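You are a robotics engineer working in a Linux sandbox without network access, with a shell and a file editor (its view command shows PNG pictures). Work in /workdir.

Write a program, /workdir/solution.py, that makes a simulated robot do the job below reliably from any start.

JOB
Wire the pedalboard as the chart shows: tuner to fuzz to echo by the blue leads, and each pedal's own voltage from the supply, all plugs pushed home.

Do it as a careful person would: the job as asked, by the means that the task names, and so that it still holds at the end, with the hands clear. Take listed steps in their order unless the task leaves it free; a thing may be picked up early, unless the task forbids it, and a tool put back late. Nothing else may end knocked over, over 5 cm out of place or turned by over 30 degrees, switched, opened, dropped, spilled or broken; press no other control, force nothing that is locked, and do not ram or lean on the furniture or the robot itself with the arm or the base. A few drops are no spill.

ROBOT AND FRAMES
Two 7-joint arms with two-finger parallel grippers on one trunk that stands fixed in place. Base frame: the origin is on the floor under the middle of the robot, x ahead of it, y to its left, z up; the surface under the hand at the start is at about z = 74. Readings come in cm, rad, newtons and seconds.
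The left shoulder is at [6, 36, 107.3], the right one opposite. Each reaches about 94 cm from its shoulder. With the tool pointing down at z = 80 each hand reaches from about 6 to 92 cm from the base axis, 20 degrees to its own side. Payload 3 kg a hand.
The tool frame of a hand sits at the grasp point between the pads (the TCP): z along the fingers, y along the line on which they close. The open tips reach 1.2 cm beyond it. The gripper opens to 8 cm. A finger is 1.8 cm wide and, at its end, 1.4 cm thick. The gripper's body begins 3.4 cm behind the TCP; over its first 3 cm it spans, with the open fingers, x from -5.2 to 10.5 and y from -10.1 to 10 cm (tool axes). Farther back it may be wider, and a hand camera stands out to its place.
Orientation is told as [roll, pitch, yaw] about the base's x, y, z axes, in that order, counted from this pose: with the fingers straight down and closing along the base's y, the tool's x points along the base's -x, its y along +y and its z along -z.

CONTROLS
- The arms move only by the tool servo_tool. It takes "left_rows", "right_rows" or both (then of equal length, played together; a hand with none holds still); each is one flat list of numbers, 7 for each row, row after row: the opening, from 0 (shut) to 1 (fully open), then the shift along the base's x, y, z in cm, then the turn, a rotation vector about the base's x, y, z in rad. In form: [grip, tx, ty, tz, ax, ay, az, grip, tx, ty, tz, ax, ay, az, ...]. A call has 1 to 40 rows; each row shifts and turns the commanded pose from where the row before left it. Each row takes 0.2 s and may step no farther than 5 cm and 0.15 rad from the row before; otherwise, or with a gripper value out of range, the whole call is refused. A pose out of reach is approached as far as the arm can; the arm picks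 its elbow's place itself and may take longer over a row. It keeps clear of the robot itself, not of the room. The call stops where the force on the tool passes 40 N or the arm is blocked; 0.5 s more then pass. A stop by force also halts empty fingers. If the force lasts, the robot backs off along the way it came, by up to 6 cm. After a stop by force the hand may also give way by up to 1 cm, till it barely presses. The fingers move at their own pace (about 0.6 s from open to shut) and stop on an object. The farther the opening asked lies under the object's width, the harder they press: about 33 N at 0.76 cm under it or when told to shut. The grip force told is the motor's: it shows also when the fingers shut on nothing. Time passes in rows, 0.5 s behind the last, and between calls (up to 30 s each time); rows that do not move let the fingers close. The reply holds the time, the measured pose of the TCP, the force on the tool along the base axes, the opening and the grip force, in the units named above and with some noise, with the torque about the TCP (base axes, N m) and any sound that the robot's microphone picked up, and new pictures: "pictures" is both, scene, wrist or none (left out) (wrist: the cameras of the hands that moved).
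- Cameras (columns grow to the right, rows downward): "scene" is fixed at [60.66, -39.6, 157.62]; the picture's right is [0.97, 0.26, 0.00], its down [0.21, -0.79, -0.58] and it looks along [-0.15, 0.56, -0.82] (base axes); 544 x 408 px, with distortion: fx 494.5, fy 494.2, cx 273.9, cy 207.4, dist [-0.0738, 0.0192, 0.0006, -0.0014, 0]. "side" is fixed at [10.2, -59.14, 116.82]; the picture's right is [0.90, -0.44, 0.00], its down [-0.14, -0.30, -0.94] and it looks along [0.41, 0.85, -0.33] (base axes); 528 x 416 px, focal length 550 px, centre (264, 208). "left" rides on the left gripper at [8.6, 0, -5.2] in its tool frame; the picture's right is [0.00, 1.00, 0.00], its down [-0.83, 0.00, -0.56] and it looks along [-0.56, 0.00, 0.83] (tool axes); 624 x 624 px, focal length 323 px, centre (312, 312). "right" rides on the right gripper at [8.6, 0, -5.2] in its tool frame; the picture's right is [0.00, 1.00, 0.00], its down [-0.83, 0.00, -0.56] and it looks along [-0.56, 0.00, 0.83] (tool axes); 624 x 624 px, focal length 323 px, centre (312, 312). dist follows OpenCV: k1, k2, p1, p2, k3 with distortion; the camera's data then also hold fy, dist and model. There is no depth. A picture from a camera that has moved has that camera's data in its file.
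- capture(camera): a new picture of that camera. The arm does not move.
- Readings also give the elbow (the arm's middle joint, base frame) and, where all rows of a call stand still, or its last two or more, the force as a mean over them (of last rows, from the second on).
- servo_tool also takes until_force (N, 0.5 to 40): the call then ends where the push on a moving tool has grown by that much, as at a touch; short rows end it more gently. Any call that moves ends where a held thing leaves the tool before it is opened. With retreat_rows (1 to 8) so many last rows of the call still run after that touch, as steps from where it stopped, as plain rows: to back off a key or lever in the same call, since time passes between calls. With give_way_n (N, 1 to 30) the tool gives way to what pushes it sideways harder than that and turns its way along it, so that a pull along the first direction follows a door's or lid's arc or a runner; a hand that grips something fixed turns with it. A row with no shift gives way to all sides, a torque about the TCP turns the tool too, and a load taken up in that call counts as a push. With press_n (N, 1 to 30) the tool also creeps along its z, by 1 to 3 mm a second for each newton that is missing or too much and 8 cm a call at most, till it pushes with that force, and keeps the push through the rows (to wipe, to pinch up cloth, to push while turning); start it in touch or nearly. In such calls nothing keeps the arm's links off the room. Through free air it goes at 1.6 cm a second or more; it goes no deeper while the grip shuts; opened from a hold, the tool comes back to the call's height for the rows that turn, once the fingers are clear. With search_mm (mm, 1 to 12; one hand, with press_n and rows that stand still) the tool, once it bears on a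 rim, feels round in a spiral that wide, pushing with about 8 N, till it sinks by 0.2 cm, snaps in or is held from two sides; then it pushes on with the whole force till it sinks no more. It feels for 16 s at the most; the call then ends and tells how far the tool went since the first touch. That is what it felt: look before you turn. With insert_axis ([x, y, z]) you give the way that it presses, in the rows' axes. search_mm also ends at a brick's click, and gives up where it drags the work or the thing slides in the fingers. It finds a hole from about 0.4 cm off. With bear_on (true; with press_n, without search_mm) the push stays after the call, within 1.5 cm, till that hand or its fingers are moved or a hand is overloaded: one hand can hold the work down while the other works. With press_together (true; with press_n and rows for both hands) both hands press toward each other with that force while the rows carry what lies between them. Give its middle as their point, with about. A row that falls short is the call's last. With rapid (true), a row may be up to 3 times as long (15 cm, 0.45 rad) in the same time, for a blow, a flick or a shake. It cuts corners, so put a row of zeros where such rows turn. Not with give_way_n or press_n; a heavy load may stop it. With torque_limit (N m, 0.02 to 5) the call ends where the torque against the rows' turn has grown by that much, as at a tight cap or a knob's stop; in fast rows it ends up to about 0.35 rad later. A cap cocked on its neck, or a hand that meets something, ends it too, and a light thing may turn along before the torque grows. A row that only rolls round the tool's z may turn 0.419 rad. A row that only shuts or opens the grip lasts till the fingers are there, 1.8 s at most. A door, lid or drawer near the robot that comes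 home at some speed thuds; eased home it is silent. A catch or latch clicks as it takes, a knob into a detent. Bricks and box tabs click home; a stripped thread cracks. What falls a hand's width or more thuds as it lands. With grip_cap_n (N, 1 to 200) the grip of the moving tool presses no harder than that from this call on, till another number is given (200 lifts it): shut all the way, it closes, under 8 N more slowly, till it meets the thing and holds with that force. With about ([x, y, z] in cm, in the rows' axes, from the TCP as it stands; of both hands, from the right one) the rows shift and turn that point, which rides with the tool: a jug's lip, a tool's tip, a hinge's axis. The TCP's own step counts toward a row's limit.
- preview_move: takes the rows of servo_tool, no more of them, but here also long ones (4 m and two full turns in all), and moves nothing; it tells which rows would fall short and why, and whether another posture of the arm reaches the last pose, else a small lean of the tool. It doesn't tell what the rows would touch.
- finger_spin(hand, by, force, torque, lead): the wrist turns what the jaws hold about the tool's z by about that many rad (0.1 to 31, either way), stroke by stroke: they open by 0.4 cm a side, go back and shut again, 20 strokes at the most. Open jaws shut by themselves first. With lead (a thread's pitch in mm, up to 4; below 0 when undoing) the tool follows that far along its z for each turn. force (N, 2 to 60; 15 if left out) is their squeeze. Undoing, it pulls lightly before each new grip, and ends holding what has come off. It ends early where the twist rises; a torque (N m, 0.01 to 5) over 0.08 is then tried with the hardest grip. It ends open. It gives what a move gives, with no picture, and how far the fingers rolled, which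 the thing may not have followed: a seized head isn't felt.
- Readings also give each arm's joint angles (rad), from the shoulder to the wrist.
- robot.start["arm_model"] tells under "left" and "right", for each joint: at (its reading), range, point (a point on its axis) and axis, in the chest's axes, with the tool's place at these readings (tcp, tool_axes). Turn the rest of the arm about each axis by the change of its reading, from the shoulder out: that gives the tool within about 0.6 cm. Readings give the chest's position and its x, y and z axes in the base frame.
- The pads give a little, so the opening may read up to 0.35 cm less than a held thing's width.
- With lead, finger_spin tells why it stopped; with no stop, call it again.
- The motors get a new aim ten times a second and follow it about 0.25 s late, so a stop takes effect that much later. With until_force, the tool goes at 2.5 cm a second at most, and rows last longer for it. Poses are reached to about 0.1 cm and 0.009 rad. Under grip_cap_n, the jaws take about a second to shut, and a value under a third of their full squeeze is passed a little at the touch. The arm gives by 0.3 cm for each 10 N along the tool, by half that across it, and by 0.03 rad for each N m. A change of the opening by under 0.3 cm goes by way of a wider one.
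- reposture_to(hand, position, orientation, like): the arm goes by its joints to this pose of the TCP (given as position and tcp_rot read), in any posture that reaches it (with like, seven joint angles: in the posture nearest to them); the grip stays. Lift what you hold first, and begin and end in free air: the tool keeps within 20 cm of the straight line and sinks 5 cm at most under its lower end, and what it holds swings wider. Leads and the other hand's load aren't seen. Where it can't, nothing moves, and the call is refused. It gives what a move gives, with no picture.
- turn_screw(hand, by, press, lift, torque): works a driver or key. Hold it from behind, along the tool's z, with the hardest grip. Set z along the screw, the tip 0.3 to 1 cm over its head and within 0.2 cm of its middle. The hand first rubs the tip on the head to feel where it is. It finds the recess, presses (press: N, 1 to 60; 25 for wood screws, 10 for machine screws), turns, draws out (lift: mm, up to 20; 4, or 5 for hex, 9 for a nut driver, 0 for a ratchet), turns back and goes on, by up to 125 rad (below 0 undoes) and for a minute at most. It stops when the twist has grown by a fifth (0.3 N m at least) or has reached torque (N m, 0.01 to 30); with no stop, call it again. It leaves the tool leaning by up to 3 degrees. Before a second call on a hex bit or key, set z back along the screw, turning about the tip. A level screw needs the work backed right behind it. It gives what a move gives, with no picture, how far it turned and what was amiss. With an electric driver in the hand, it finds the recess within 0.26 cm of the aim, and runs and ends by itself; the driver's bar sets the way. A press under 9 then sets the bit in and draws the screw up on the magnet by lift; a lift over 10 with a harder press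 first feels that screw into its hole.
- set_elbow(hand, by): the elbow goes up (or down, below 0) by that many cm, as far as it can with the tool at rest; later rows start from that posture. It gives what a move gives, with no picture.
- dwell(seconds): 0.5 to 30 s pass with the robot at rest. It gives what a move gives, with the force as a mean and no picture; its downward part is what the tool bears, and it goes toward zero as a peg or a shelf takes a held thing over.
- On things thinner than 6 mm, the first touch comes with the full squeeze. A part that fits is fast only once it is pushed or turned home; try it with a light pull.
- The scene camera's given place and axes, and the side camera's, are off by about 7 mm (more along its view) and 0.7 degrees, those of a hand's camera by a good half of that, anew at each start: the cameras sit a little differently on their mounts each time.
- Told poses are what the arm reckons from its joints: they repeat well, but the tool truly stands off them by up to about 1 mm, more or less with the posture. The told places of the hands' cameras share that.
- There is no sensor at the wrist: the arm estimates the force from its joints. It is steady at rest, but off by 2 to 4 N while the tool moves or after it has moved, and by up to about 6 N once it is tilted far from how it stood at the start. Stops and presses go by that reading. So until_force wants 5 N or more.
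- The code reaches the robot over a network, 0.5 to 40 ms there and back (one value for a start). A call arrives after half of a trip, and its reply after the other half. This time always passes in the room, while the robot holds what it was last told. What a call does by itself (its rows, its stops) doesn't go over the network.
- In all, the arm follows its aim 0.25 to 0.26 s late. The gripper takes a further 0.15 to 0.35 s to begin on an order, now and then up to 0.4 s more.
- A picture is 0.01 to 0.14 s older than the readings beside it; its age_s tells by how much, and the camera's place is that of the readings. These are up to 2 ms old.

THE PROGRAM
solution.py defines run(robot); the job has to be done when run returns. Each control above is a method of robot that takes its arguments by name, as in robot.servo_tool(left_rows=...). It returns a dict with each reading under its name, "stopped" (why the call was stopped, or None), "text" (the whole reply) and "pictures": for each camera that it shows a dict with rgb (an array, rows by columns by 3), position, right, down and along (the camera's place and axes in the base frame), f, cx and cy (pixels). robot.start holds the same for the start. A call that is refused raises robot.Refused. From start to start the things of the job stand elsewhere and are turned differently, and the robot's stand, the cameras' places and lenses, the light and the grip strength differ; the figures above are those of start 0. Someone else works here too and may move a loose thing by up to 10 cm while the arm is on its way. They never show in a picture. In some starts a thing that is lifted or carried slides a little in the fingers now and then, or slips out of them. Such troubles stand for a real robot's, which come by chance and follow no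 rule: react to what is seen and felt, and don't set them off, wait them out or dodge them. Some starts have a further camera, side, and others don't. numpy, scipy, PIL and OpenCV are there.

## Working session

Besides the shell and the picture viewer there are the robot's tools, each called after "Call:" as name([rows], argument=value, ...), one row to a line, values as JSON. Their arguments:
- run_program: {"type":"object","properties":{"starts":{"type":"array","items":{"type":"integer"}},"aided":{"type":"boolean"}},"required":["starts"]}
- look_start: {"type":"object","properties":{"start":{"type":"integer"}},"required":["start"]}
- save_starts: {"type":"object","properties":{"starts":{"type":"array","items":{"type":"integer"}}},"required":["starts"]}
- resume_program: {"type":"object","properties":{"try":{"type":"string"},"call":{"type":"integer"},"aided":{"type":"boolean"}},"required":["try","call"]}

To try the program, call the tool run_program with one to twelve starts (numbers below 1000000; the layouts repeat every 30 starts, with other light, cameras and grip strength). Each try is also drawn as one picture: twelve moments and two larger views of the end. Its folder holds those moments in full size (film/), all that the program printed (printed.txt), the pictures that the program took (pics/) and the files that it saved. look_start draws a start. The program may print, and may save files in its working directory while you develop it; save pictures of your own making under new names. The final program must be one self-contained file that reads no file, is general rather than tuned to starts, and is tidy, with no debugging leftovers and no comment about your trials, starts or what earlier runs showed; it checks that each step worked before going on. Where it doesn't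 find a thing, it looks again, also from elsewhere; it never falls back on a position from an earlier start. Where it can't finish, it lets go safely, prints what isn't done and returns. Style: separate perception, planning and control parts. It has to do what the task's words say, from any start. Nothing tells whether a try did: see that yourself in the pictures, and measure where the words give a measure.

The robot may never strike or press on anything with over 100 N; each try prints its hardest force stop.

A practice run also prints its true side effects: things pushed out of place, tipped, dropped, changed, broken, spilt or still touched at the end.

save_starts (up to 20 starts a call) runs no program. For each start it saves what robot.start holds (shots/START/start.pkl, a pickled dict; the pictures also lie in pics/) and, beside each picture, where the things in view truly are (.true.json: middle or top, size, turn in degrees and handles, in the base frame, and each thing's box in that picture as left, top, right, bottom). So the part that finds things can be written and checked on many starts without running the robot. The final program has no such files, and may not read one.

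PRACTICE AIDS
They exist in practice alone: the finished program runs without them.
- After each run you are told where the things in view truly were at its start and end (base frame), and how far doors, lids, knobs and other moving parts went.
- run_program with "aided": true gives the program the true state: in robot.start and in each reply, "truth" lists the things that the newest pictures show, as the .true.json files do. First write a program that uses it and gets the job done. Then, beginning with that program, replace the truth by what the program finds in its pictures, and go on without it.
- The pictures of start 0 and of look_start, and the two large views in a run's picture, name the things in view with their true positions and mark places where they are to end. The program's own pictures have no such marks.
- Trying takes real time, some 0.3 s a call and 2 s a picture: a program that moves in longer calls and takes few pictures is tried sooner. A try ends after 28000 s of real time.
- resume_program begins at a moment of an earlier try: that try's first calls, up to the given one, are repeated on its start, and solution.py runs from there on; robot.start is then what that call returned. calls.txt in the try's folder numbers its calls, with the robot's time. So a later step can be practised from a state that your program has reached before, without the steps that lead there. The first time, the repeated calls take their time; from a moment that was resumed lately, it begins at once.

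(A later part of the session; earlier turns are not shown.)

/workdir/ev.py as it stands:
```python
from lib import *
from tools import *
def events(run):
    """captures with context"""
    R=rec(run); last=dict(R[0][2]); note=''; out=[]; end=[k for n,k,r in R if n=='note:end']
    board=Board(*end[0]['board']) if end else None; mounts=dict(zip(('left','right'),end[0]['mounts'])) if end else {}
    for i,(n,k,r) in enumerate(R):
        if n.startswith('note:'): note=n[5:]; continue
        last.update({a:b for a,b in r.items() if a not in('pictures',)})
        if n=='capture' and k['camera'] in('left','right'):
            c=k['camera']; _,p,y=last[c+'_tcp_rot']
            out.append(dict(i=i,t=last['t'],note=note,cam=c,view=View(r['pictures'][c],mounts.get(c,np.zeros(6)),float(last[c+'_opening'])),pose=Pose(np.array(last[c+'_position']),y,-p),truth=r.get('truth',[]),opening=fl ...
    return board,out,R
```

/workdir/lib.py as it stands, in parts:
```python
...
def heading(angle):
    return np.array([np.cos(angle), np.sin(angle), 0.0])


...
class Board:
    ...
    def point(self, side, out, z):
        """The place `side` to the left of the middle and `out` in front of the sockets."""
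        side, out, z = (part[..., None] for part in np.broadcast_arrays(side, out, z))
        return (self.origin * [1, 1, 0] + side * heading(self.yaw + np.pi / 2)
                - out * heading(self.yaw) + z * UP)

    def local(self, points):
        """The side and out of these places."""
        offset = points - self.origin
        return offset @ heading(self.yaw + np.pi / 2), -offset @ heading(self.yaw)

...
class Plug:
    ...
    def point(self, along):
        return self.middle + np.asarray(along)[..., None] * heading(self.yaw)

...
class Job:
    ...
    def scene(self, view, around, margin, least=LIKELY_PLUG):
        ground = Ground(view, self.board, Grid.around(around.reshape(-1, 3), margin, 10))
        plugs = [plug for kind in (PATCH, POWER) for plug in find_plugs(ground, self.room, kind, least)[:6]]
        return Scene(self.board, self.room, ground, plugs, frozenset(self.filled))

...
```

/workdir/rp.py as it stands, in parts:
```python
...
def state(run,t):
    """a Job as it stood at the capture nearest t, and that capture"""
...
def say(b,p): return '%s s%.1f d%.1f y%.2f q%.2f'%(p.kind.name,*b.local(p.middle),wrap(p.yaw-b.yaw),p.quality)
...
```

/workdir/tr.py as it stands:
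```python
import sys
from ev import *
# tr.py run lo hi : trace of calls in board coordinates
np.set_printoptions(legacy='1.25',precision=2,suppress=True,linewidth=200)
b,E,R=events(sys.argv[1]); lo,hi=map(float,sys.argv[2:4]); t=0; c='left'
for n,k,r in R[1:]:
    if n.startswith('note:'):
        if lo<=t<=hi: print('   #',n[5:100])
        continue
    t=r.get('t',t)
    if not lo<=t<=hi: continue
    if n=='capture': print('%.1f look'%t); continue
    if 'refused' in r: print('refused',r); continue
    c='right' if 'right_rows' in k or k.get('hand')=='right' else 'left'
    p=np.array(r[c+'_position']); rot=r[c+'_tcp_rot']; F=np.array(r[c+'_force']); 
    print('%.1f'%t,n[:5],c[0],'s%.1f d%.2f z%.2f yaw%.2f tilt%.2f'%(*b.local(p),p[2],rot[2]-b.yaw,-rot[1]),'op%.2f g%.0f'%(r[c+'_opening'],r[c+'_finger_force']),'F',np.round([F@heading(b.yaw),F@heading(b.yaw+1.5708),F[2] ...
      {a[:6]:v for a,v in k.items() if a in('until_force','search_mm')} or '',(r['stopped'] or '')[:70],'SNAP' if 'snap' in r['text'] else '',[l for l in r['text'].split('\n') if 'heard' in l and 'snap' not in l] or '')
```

View /workdir/tmp/a.png

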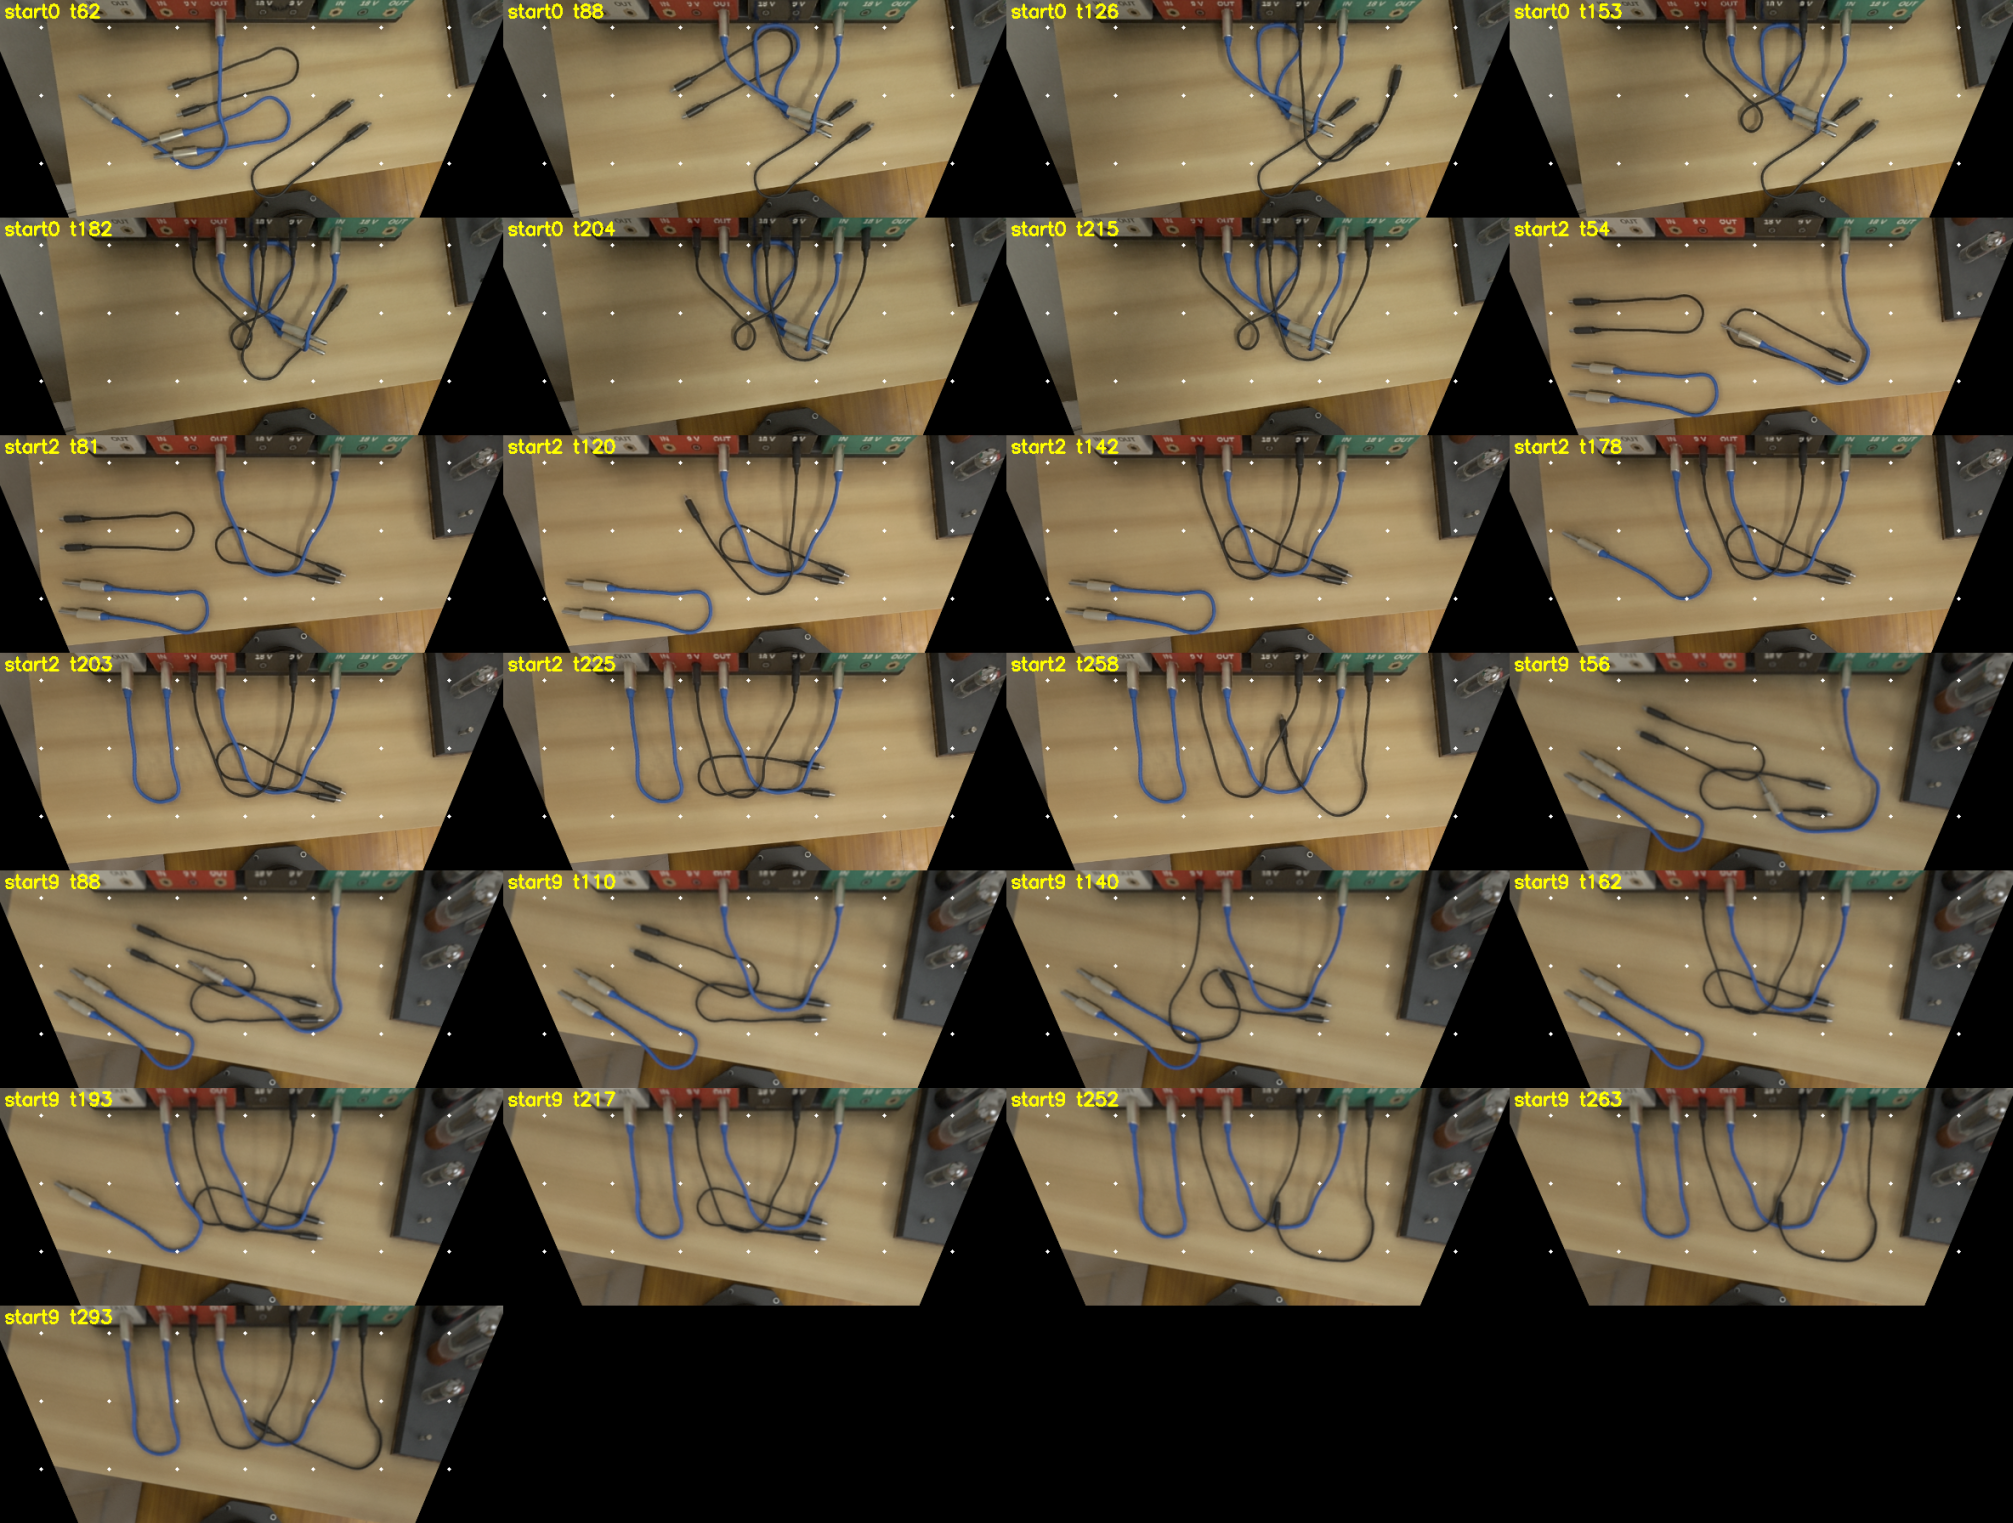

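```bash
cd /workdir && python tr.py 015_start2 268 286 | cut -c1-170; python tr.py 015_start9 58 77| cut -c1-170;  python tr.py 015_start9 263 312| cut -c1-140; python v.py 015_start9:59,69,76,257,280,297,305 015_start2:261,270,288,289,291 scale=0.7 cols=4
```

```text
268.6 servo l s-2.4 d12.47 z83.04 yaw0.00 tilt-0.00 op0.99 g24 F [1 0 1]    
269.5 servo l s-2.5 d12.53 z80.22 yaw-0.01 tilt0.01 op0.99 g24 F [0 2 3]    
269.5 look
271.9 servo l s-2.5 d3.37 z78.70 yaw0.00 tilt0.03 op0.99 g24 F [-1  1  3]    
274.1 servo l s-2.4 d1.70 z78.59 yaw-0.00 tilt0.03 op0.99 g24 F [1 0 0] {'until_': 13.0} stopped in row 8 (left hand): the force on the tool changed by as much  
   #   push False 0.04
275.5 servo l s-2.5 d1.85 z78.61 yaw-0.00 tilt0.03 op1.89 g0 F [-1  1  2]    
277.0 servo l s-2.5 d1.91 z86.98 yaw-0.00 tilt0.04 op1.89 g0 F [-1  2  0]    
   # Pushing the plug in supply 18 V home with the left hand.
277.8 servo l s-2.4 d1.68 z87.02 yaw-0.00 tilt-0.00 op1.89 g0 F [-1  1  1]    
279.0 servo l s-2.3 d1.64 z81.15 yaw0.01 tilt-0.00 op1.89 g0 F [-2  2  2]    
281.1 servo l s-2.4 d1.71 z78.69 yaw-0.00 tilt-0.00 op1.89 g0 F [-1  0  3] {'until_': 8.0}   
282.3 servo l s-2.4 d1.73 z78.70 yaw-0.00 tilt-0.00 op0.96 g24 F [0 0 3]    
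283.5 servo l s-2.4 d1.50 z78.68 yaw-0.00 tilt-0.01 op0.96 g24 F [-1  1  3] {'until_': 13.0} stopped in row 3 (left hand): the force on the tool changed by as much SNAP 
   #   again True
284.8 servo l s-2.4 d1.51 z78.70 yaw-0.00 tilt0.00 op1.86 g0 F [0 1 3]    
58.8 servo l s0.4 d14.44 z87.07 yaw0.70 tilt-0.01 op3.02 g0 F [0 0 0]    
58.8 look
60.6 servo l s-2.7 d18.06 z80.05 yaw0.69 tilt0.00 op3.02 g0 F [1 1 0]    
64.1 servo l s-2.7 d18.07 z75.58 yaw0.69 tilt-0.00 op3.02 g0 F [0 1 2] {'until_': 8.0} stopped in row 15 (left hand): the force on the tool changed by as muc  
64.8 servo l s-2.7 d18.08 z75.63 yaw0.69 tilt-0.00 op3.02 g0 F [0 1 1]    
65.9 servo l s-2.7 d18.09 z75.66 yaw0.69 tilt-0.01 op1.25 g35 F [0 1 1]    
68.2 servo l s3.3 d12.46 z83.01 yaw0.01 tilt-0.01 op1.25 g35 F [1 1 0]    
69.2 servo l s3.2 d12.53 z80.20 yaw-0.01 tilt-0.01 op1.25 g35 F [ 1  0 -1]    
69.2 look
71.2 servo l s3.2 d6.45 z78.58 yaw0.00 tilt-0.02 op1.25 g35 F [1 1 1]    
73.8 servo l s3.2 d4.54 z78.48 yaw0.00 tilt-0.02 op1.25 g36 F [-1  2  3] {'until_': 19.0} stopped in row 11 (left hand): the force on the tool changed by as muc  
   #   push False 1.9
75.1 servo l s3.2 d6.50 z80.35 yaw0.00 tilt-0.02 op1.25 g35 F [ 0  1 -1]    
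76.2 servo l s3.2 d12.41 z80.37 yaw0.00 tilt-0.02 op1.25 g35 F [1 2 0]    
76.2 look
   #   hold [-2.64  0.01  0.59 -0.06  0.47]
   # Trouble: fuzz out is not where it was
263.2 servo l s-0.1 d11.95 z101.01 yaw0.01 tilt-0.15 op7.98 g0 F [ 1 -1 -1]    
263.2 look
   # Taking a black plug to supply 18 V with the right hand.
266.1 servo l s26.1 d12.53 z111.06 yaw-0.17 tilt0.00 op7.98 g0 F [ 1  0 -2]    
267.1 repos r s-36.9 d23.52 z111.01 yaw-0.17 tilt0.00 op8.00 g0 F [0 2 1]    
269.0 servo r s-24.1 d13.03 z89.06 yaw0.50 tilt0.25 op8.00 g0 F [-1  0  1]    
269.0 look
270.4 servo r s-18.0 d8.99 z86.93 yaw-0.00 tilt0.10 op8.00 g0 F [-3  0  0]    
270.4 look
271.4 repos r s-18.0 d8.99 z86.95 yaw0.00 tilt0.11 op8.00 g0 F [-1  0  0]    
272.6 servo r s-12.0 d13.00 z88.02 yaw-0.31 tilt0.25 op8.00 g0 F [-1  1  0]    
272.6 look
274.4 servo r s-12.0 d12.05 z86.91 yaw0.50 tilt0.25 op8.00 g0 F [-1  1 -1]    
274.4 look
275.6 servo r s-6.0 d11.90 z88.07 yaw0.09 tilt0.24 op8.00 g0 F [-2 -1  0]    
275.6 look
280.3 servo r s-0.9 d18.01 z86.86 yaw2.61 tilt-0.00 op3.10 g0 F [-1  1  0]    
280.3 look
281.8 servo r s-3.5 d13.64 z80.07 yaw2.55 tilt-0.00 op3.10 g0 F [-3  1  0]    
285.0 servo r s-3.5 d13.54 z76.35 yaw2.55 tilt-0.00 op3.10 g0 F [-3  1  1] {'until_': 8.0} stopped in row 13 (right hand): the force on the 
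   # Trouble: something is in the way of the fingers
286.7 servo r s-3.6 d13.67 z86.94 yaw2.55 tilt-0.00 op3.10 g0 F [-1  0  0]    
291.2 servo r s-37.0 d23.59 z110.96 yaw-0.18 tilt0.01 op7.97 g0 F [-2  2 -1]    
293.3 servo l s-0.1 d12.03 z100.95 yaw0.00 tilt-0.15 op7.98 g0 F [1 1 0]    
293.3 look
   # Taking a black plug to supply 18 V with the left hand.
295.4 servo l s-1.7 d9.04 z86.96 yaw0.19 tilt-0.00 op5.09 g0 F [1 0 0]    
295.4 look
297.1 servo l s-2.8 d13.95 z80.05 yaw0.20 tilt0.00 op5.09 g0 F [1 2 0]    
300.8 servo l s-2.8 d13.80 z75.71 yaw0.20 tilt-0.00 op5.09 g0 F [0 0 2] {'until_': 8.0} stopped in row 15 (left hand): the force on the tool
301.5 servo l s-2.8 d13.87 z75.78 yaw0.20 tilt0.00 op5.09 g0 F [1 1 2]    
302.8 servo l s-2.8 d13.88 z75.79 yaw0.20 tilt0.00 op0.94 g35 F [2 1 3]    
304.6 servo l s-2.4 d12.54 z82.87 yaw0.00 tilt-0.00 op0.94 g35 F [-1  0 -1]    
305.5 servo l s-2.5 d12.49 z80.35 yaw-0.01 tilt0.00 op0.94 g36 F [1 1 0]    
305.5 look
307.9 servo l s-2.3 d3.85 z79.18 yaw-0.00 tilt-0.05 op0.94 g35 F [ 0 -1  1]    
310.3 servo l s-2.4 d2.03 z79.07 yaw-0.00 tilt-0.05 op0.94 g35 F [ 0  0 -1] {'until_': 13.0} stopped in row 9 (left hand): the force on the 
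   #   push False -0.08
311.7 servo l s-2.3 d2.09 z79.18 yaw0.00 tilt-0.05 op1.84 g0 F [0 0 0]    
```

View /workdir/tmp/a.png

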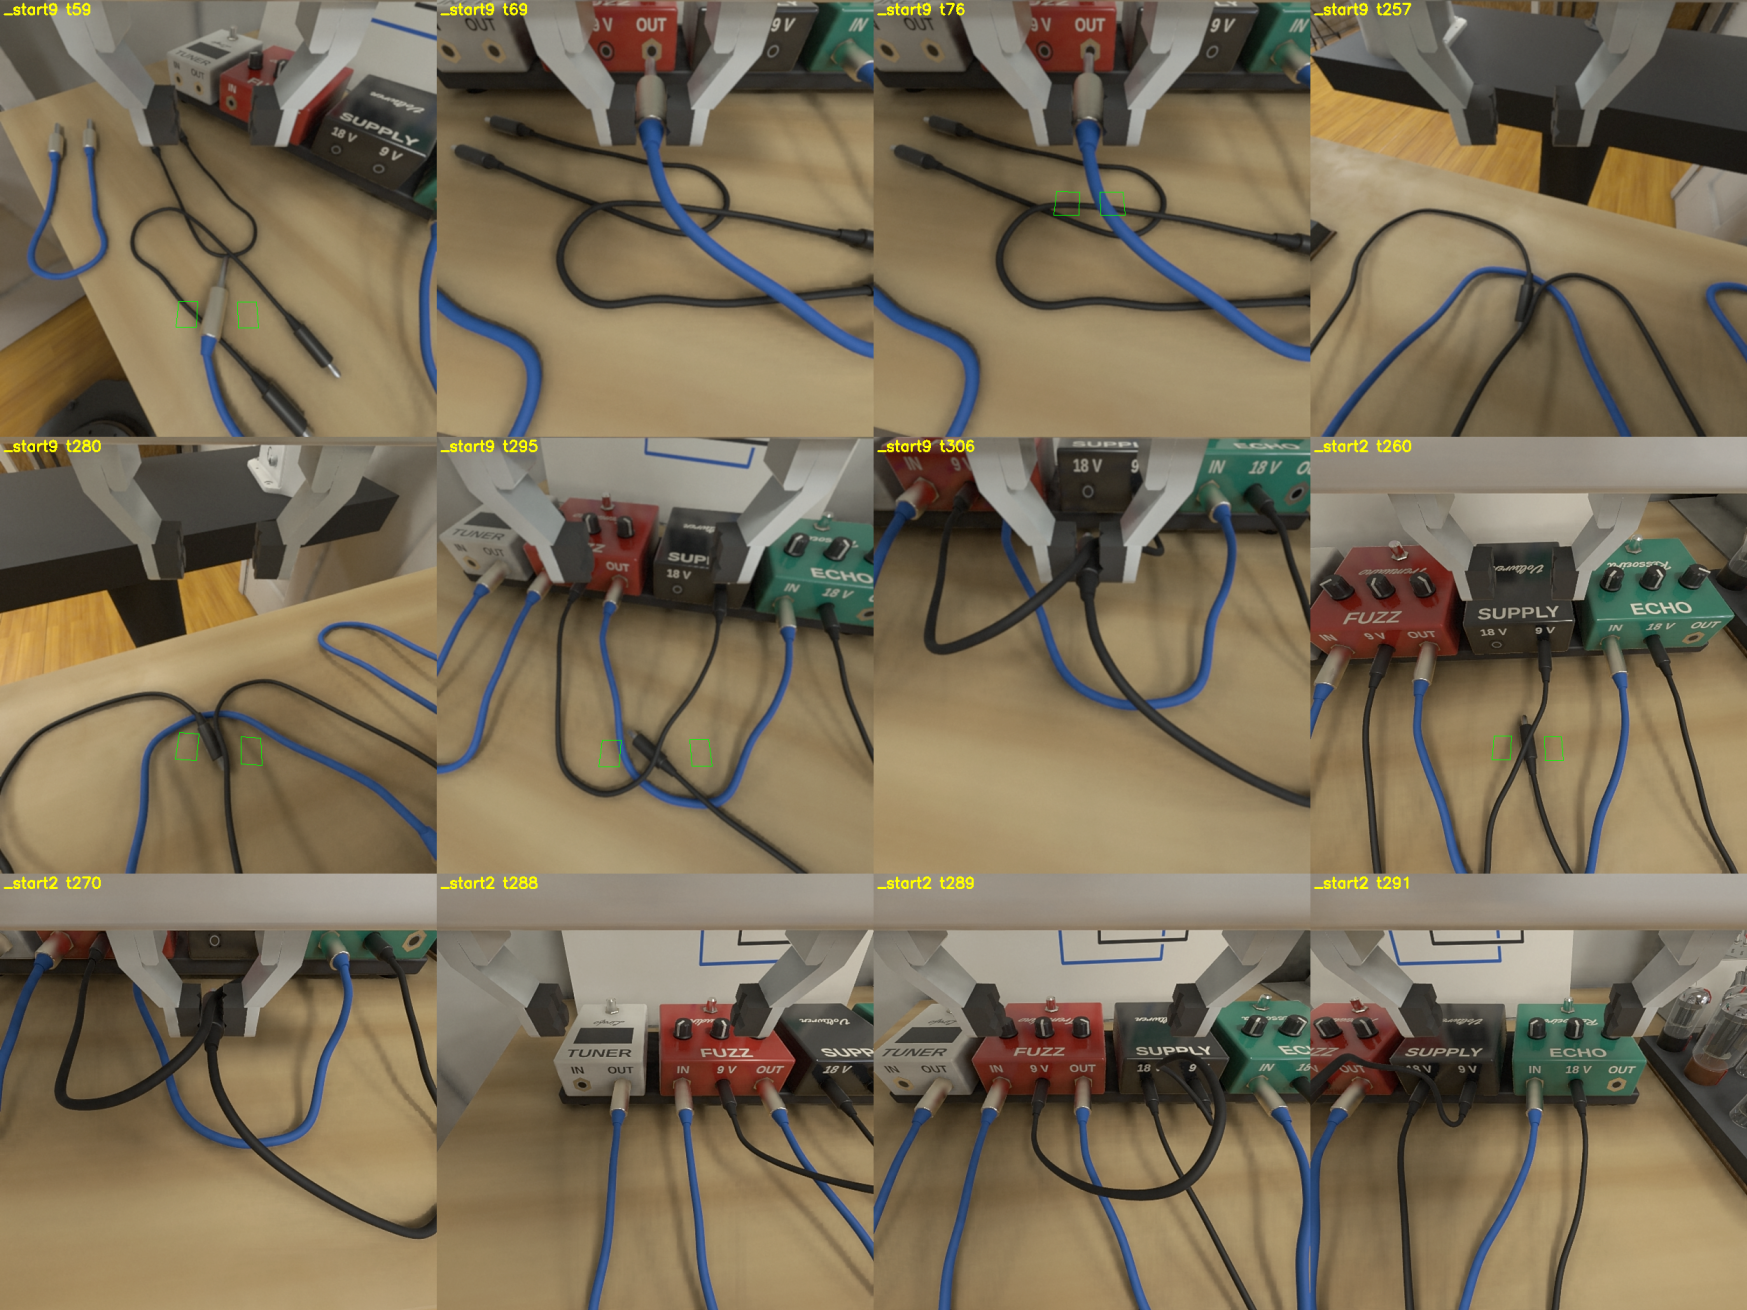

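```bash
cd /workdir && cat > tmp/c3.py <<'E'
import sys; sys.path.insert(0,'/workdir')
from rp import *
for run,ts in (('015_start0',(204,206,208)),('015_start9',(252,257,263,280,295)),('015_start2',(203,258))):
  for t in ts:
    job,e=state(run,t); b=job.board
    sc=job.scene(e['view'],b.point([-38,38],[[0],[30]],0),1.0,least=0.42) if e['pose'].position[2]>95 else job.scene(e['view'],e['pose'].position-5*heading(e['pose'].yaw),9.0,least=0.42)
    print(run,e['t'],[say(b,p) for p in sc.plugs]); print('    true',[(x['name'][:3],np.round(b.local(np.array(x['centre'])),1).tolist(),x['centre'][2]) for x in e['truth'] if 'plug' in x['name'] and x['centre'][2]<77.6])
E
python tmp/c3.py; python v.py 015_start0:62,204,206,208 scale=0.8 cols=4
```

```text
015_start0 203.5 ['blue s-8.1 d12.7 y-2.03 q0.61', 'blue s-23.1 d-1.7 y2.81 q0.53', 'blue s-13.3 d-1.4 y-0.03 q0.53', 'blue s3.4 d-1.5 y-0.02 q0.51', 'blue s-5.6 d15.9 y-2.97 q0.49', 'blue s-20.3 d-5.1 y1.72 q0.48', 'black s-6.7 d2.5 y-0.11 q0.59', 'black s-17.2 d2.0 y-0.19 q0.48', 'black s7.9 d1.6 y0.24 q0.47', 'black s-11.5 d14.9 y2.70 q0.44']
    true [('pat', [-7.7, 14.8], 76.4), ('pat', [-7.6, 13.6], 77.2)]
015_start0 205.3 ['blue s-4.1 d7.1 y0.00 q0.56', 'blue s-8.9 d12.4 y-1.87 q0.55', 'blue s1.9 d-1.7 y-0.00 q0.51', 'blue s-0.1 d11.5 y2.28 q0.51', 'blue s-14.9 d-1.6 y-0.05 q0.51', 'blue s-8.3 d14.4 y-2.12 q0.50', 'black s-4.0 d6.6 y3.06 q0.63', 'black s-18.5 d1.8 y-0.17 q0.53', 'black s-4.3 d1.8 y-0.02 q0.43']
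    true [('pat', [-7.7, 14.8], 76.4), ('pat', [-7.6, 13.6], 77.2)]
015_start0 207.8 ['blue s-7.1 d12.5 y-2.11 q0.64', 'blue s-11.8 d-1.7 y-0.01 q0.52', 'blue s5.4 d-1.7 y0.12 q0.51', 'blue s-0.7 d8.8 y1.09 q0.48', 'blue s-0.6 d12.4 y2.90 q0.46', 'blue s-1.5 d13.4 y2.24 q0.46', 'black s-31.7 d7.9 y-3.02 q0.51', 'black s-4.4 d7.4 y-0.69 q0.49', 'black s0.9 d11.6 y2.08 q0.48']
    true [('pat', [-7.7, 14.8], 76.4), ('pat', [-7.6, 13.6], 77.2)]
015_start9 251.5 ['blue s-13.9 d-1.5 y-0.15 q0.52', 'blue s11.6 d-1.5 y0.02 q0.52', 'blue s3.5 d-1.5 y0.01 q0.52', 'blue s17.5 d-1.5 y0.04 q0.52', 'blue s0.8 d11.2 y-2.75 q0.46', 'blue s-12.5 d5.6 y2.91 q0.45', 'black s-3.4 d14.1 y2.94 q0.71', 'black s24.0 d-7.9 y2.08 q0.50', 'black s-17.1 d18.6 y-0.67 q0.49', 'black s-15.2 d20.8 y-1.38 q0.43']
    true [('pow', [-3.7, 14.0], 74.6)]
015_start9 257.3 ['blue s-10.9 d10.7 y2.58 q0.46', 'blue s4.7 d6.1 y0.68 q0.44', 'blue s1.5 d10.9 y0.54 q0.43', 'blue s-3.7 d13.0 y-0.49 q0.43', 'black s-3.5 d13.3 y0.04 q0.70', 'black s-9.7 d20.8 y-1.77 q0.62', 'black s-6.6 d19.9 y1.24 q0.57', 'black s3.1 d15.8 y-2.50 q0.53', 'black s0.4 d16.8 y-1.87 q0.45', 'black s4.9 d13.2 y0.53 q0.43']
    true [('pow', [-3.7, 14.0], 74.6)]
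015_start9 263.2 ['blue s17.5 d-1.5 y0.03 q0.52', 'blue s11.7 d-1.5 y0.01 q0.52', 'blue s-13.8 d-1.5 y-0.16 q0.52', 'blue s3.6 d-1.5 y0.01 q0.52', 'blue s0.9 d11.0 y-2.75 q0.46', 'blue s-3.7 d13.0 y-0.26 q0.44', 'black s-3.4 d14.2 y2.95 q0.71', 'black s-17.4 d18.0 y-0.57 q0.52', 'black s24.1 d-7.8 y2.10 q0.48', 'black s-22.1 d17.0 y2.91 q0.43']
    true [('pow', [-3.7, 14.0], 74.6)]
015_start9 280.3 ['blue s5.9 d3.9 y0.54 q0.44', 'blue s1.3 d11.6 y-2.62 q0.43', 'black s-3.3 d14.4 y2.90 q0.73', 'black s-10.1 d20.9 y-1.75 q0.62', 'black s-6.6 d20.1 y1.28 q0.60', 'black s3.1 d15.8 y-2.44 q0.51']
    true [('pow', [-3.7, 14.0], 74.6)]
015_start9 295.4 ['blue s-10.1 d11.6 y-0.52 q0.46', 'blue s5.7 d1.2 y0.46 q0.45', 'blue s2.1 d8.1 y-2.64 q0.44', 'blue s-2.9 d12.3 y-0.60 q0.42', 'black s-2.4 d13.7 y1.06 q0.71', 'black s4.9 d12.5 y0.42 q0.55', 'black s3.3 d15.6 y-2.58 q0.52', 'black s-10.2 d17.4 y-1.87 q0.52', 'black s-5.8 d16.0 y1.26 q0.51', 'black s-0.1 d16.8 y-1.74 q0.43']
    true [('pow', [-2.5, 13.8], 74.7)]
015_start2 203.4 ['blue s-13.6 d-1.3 y-0.09 q0.54', 'blue s-10.3 d16.9 y-1.76 q0.53', 'blue s3.3 d-1.4 y-0.05 q0.52', 'blue s17.6 d-1.4 y0.09 q0.52', 'blue s11.9 d-1.4 y0.10 q0.52', 'blue s-23.1 d-1.5 y2.90 q0.49', 'black s-12.8 d15.8 y-1.95 q0.71', 'black s-11.4 d17.1 y-1.78 q0.67', 'black s4.1 d11.5 y0.26 q0.54', 'black s7.7 d2.0 y0.19 q0.50', 'black s-2.7 d15.8 y-1.18 q0.49', 'black s-7.0 d1.9 y-0.07 q0.45']
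    true [('pow', [-12.8, 16.0], 74.6), ('pow', [-12.0, 17.4], 74.6)]
015_start2 258.5 ['blue s-13.5 d-1.4 y-0.11 q0.53', 'blue s11.5 d-1.4 y-0.05 q0.52', 'blue s17.6 d-1.4 y0.08 q0.52', 'blue s3.9 d-1.4 y0.09 q0.51', 'blue s-12.2 d6.0 y2.83 q0.51', 'blue s11.0 d7.1 y-3.04 q0.48', 'black s-4.6 d7.3 y0.13 q0.84', 'black s-16.5 d15.7 y-3.11 q0.58', 'black s7.8 d2.0 y0.18 q0.52', 'black s-17.1 d1.9 y-0.01 q0.50', 'black s-7.0 d15.4 y0.77 q0.46', 'black s-15.9 d17.8 y2.88 q0.46']
    true [('pow', [-4.8, 7.3], 74.7)]
```

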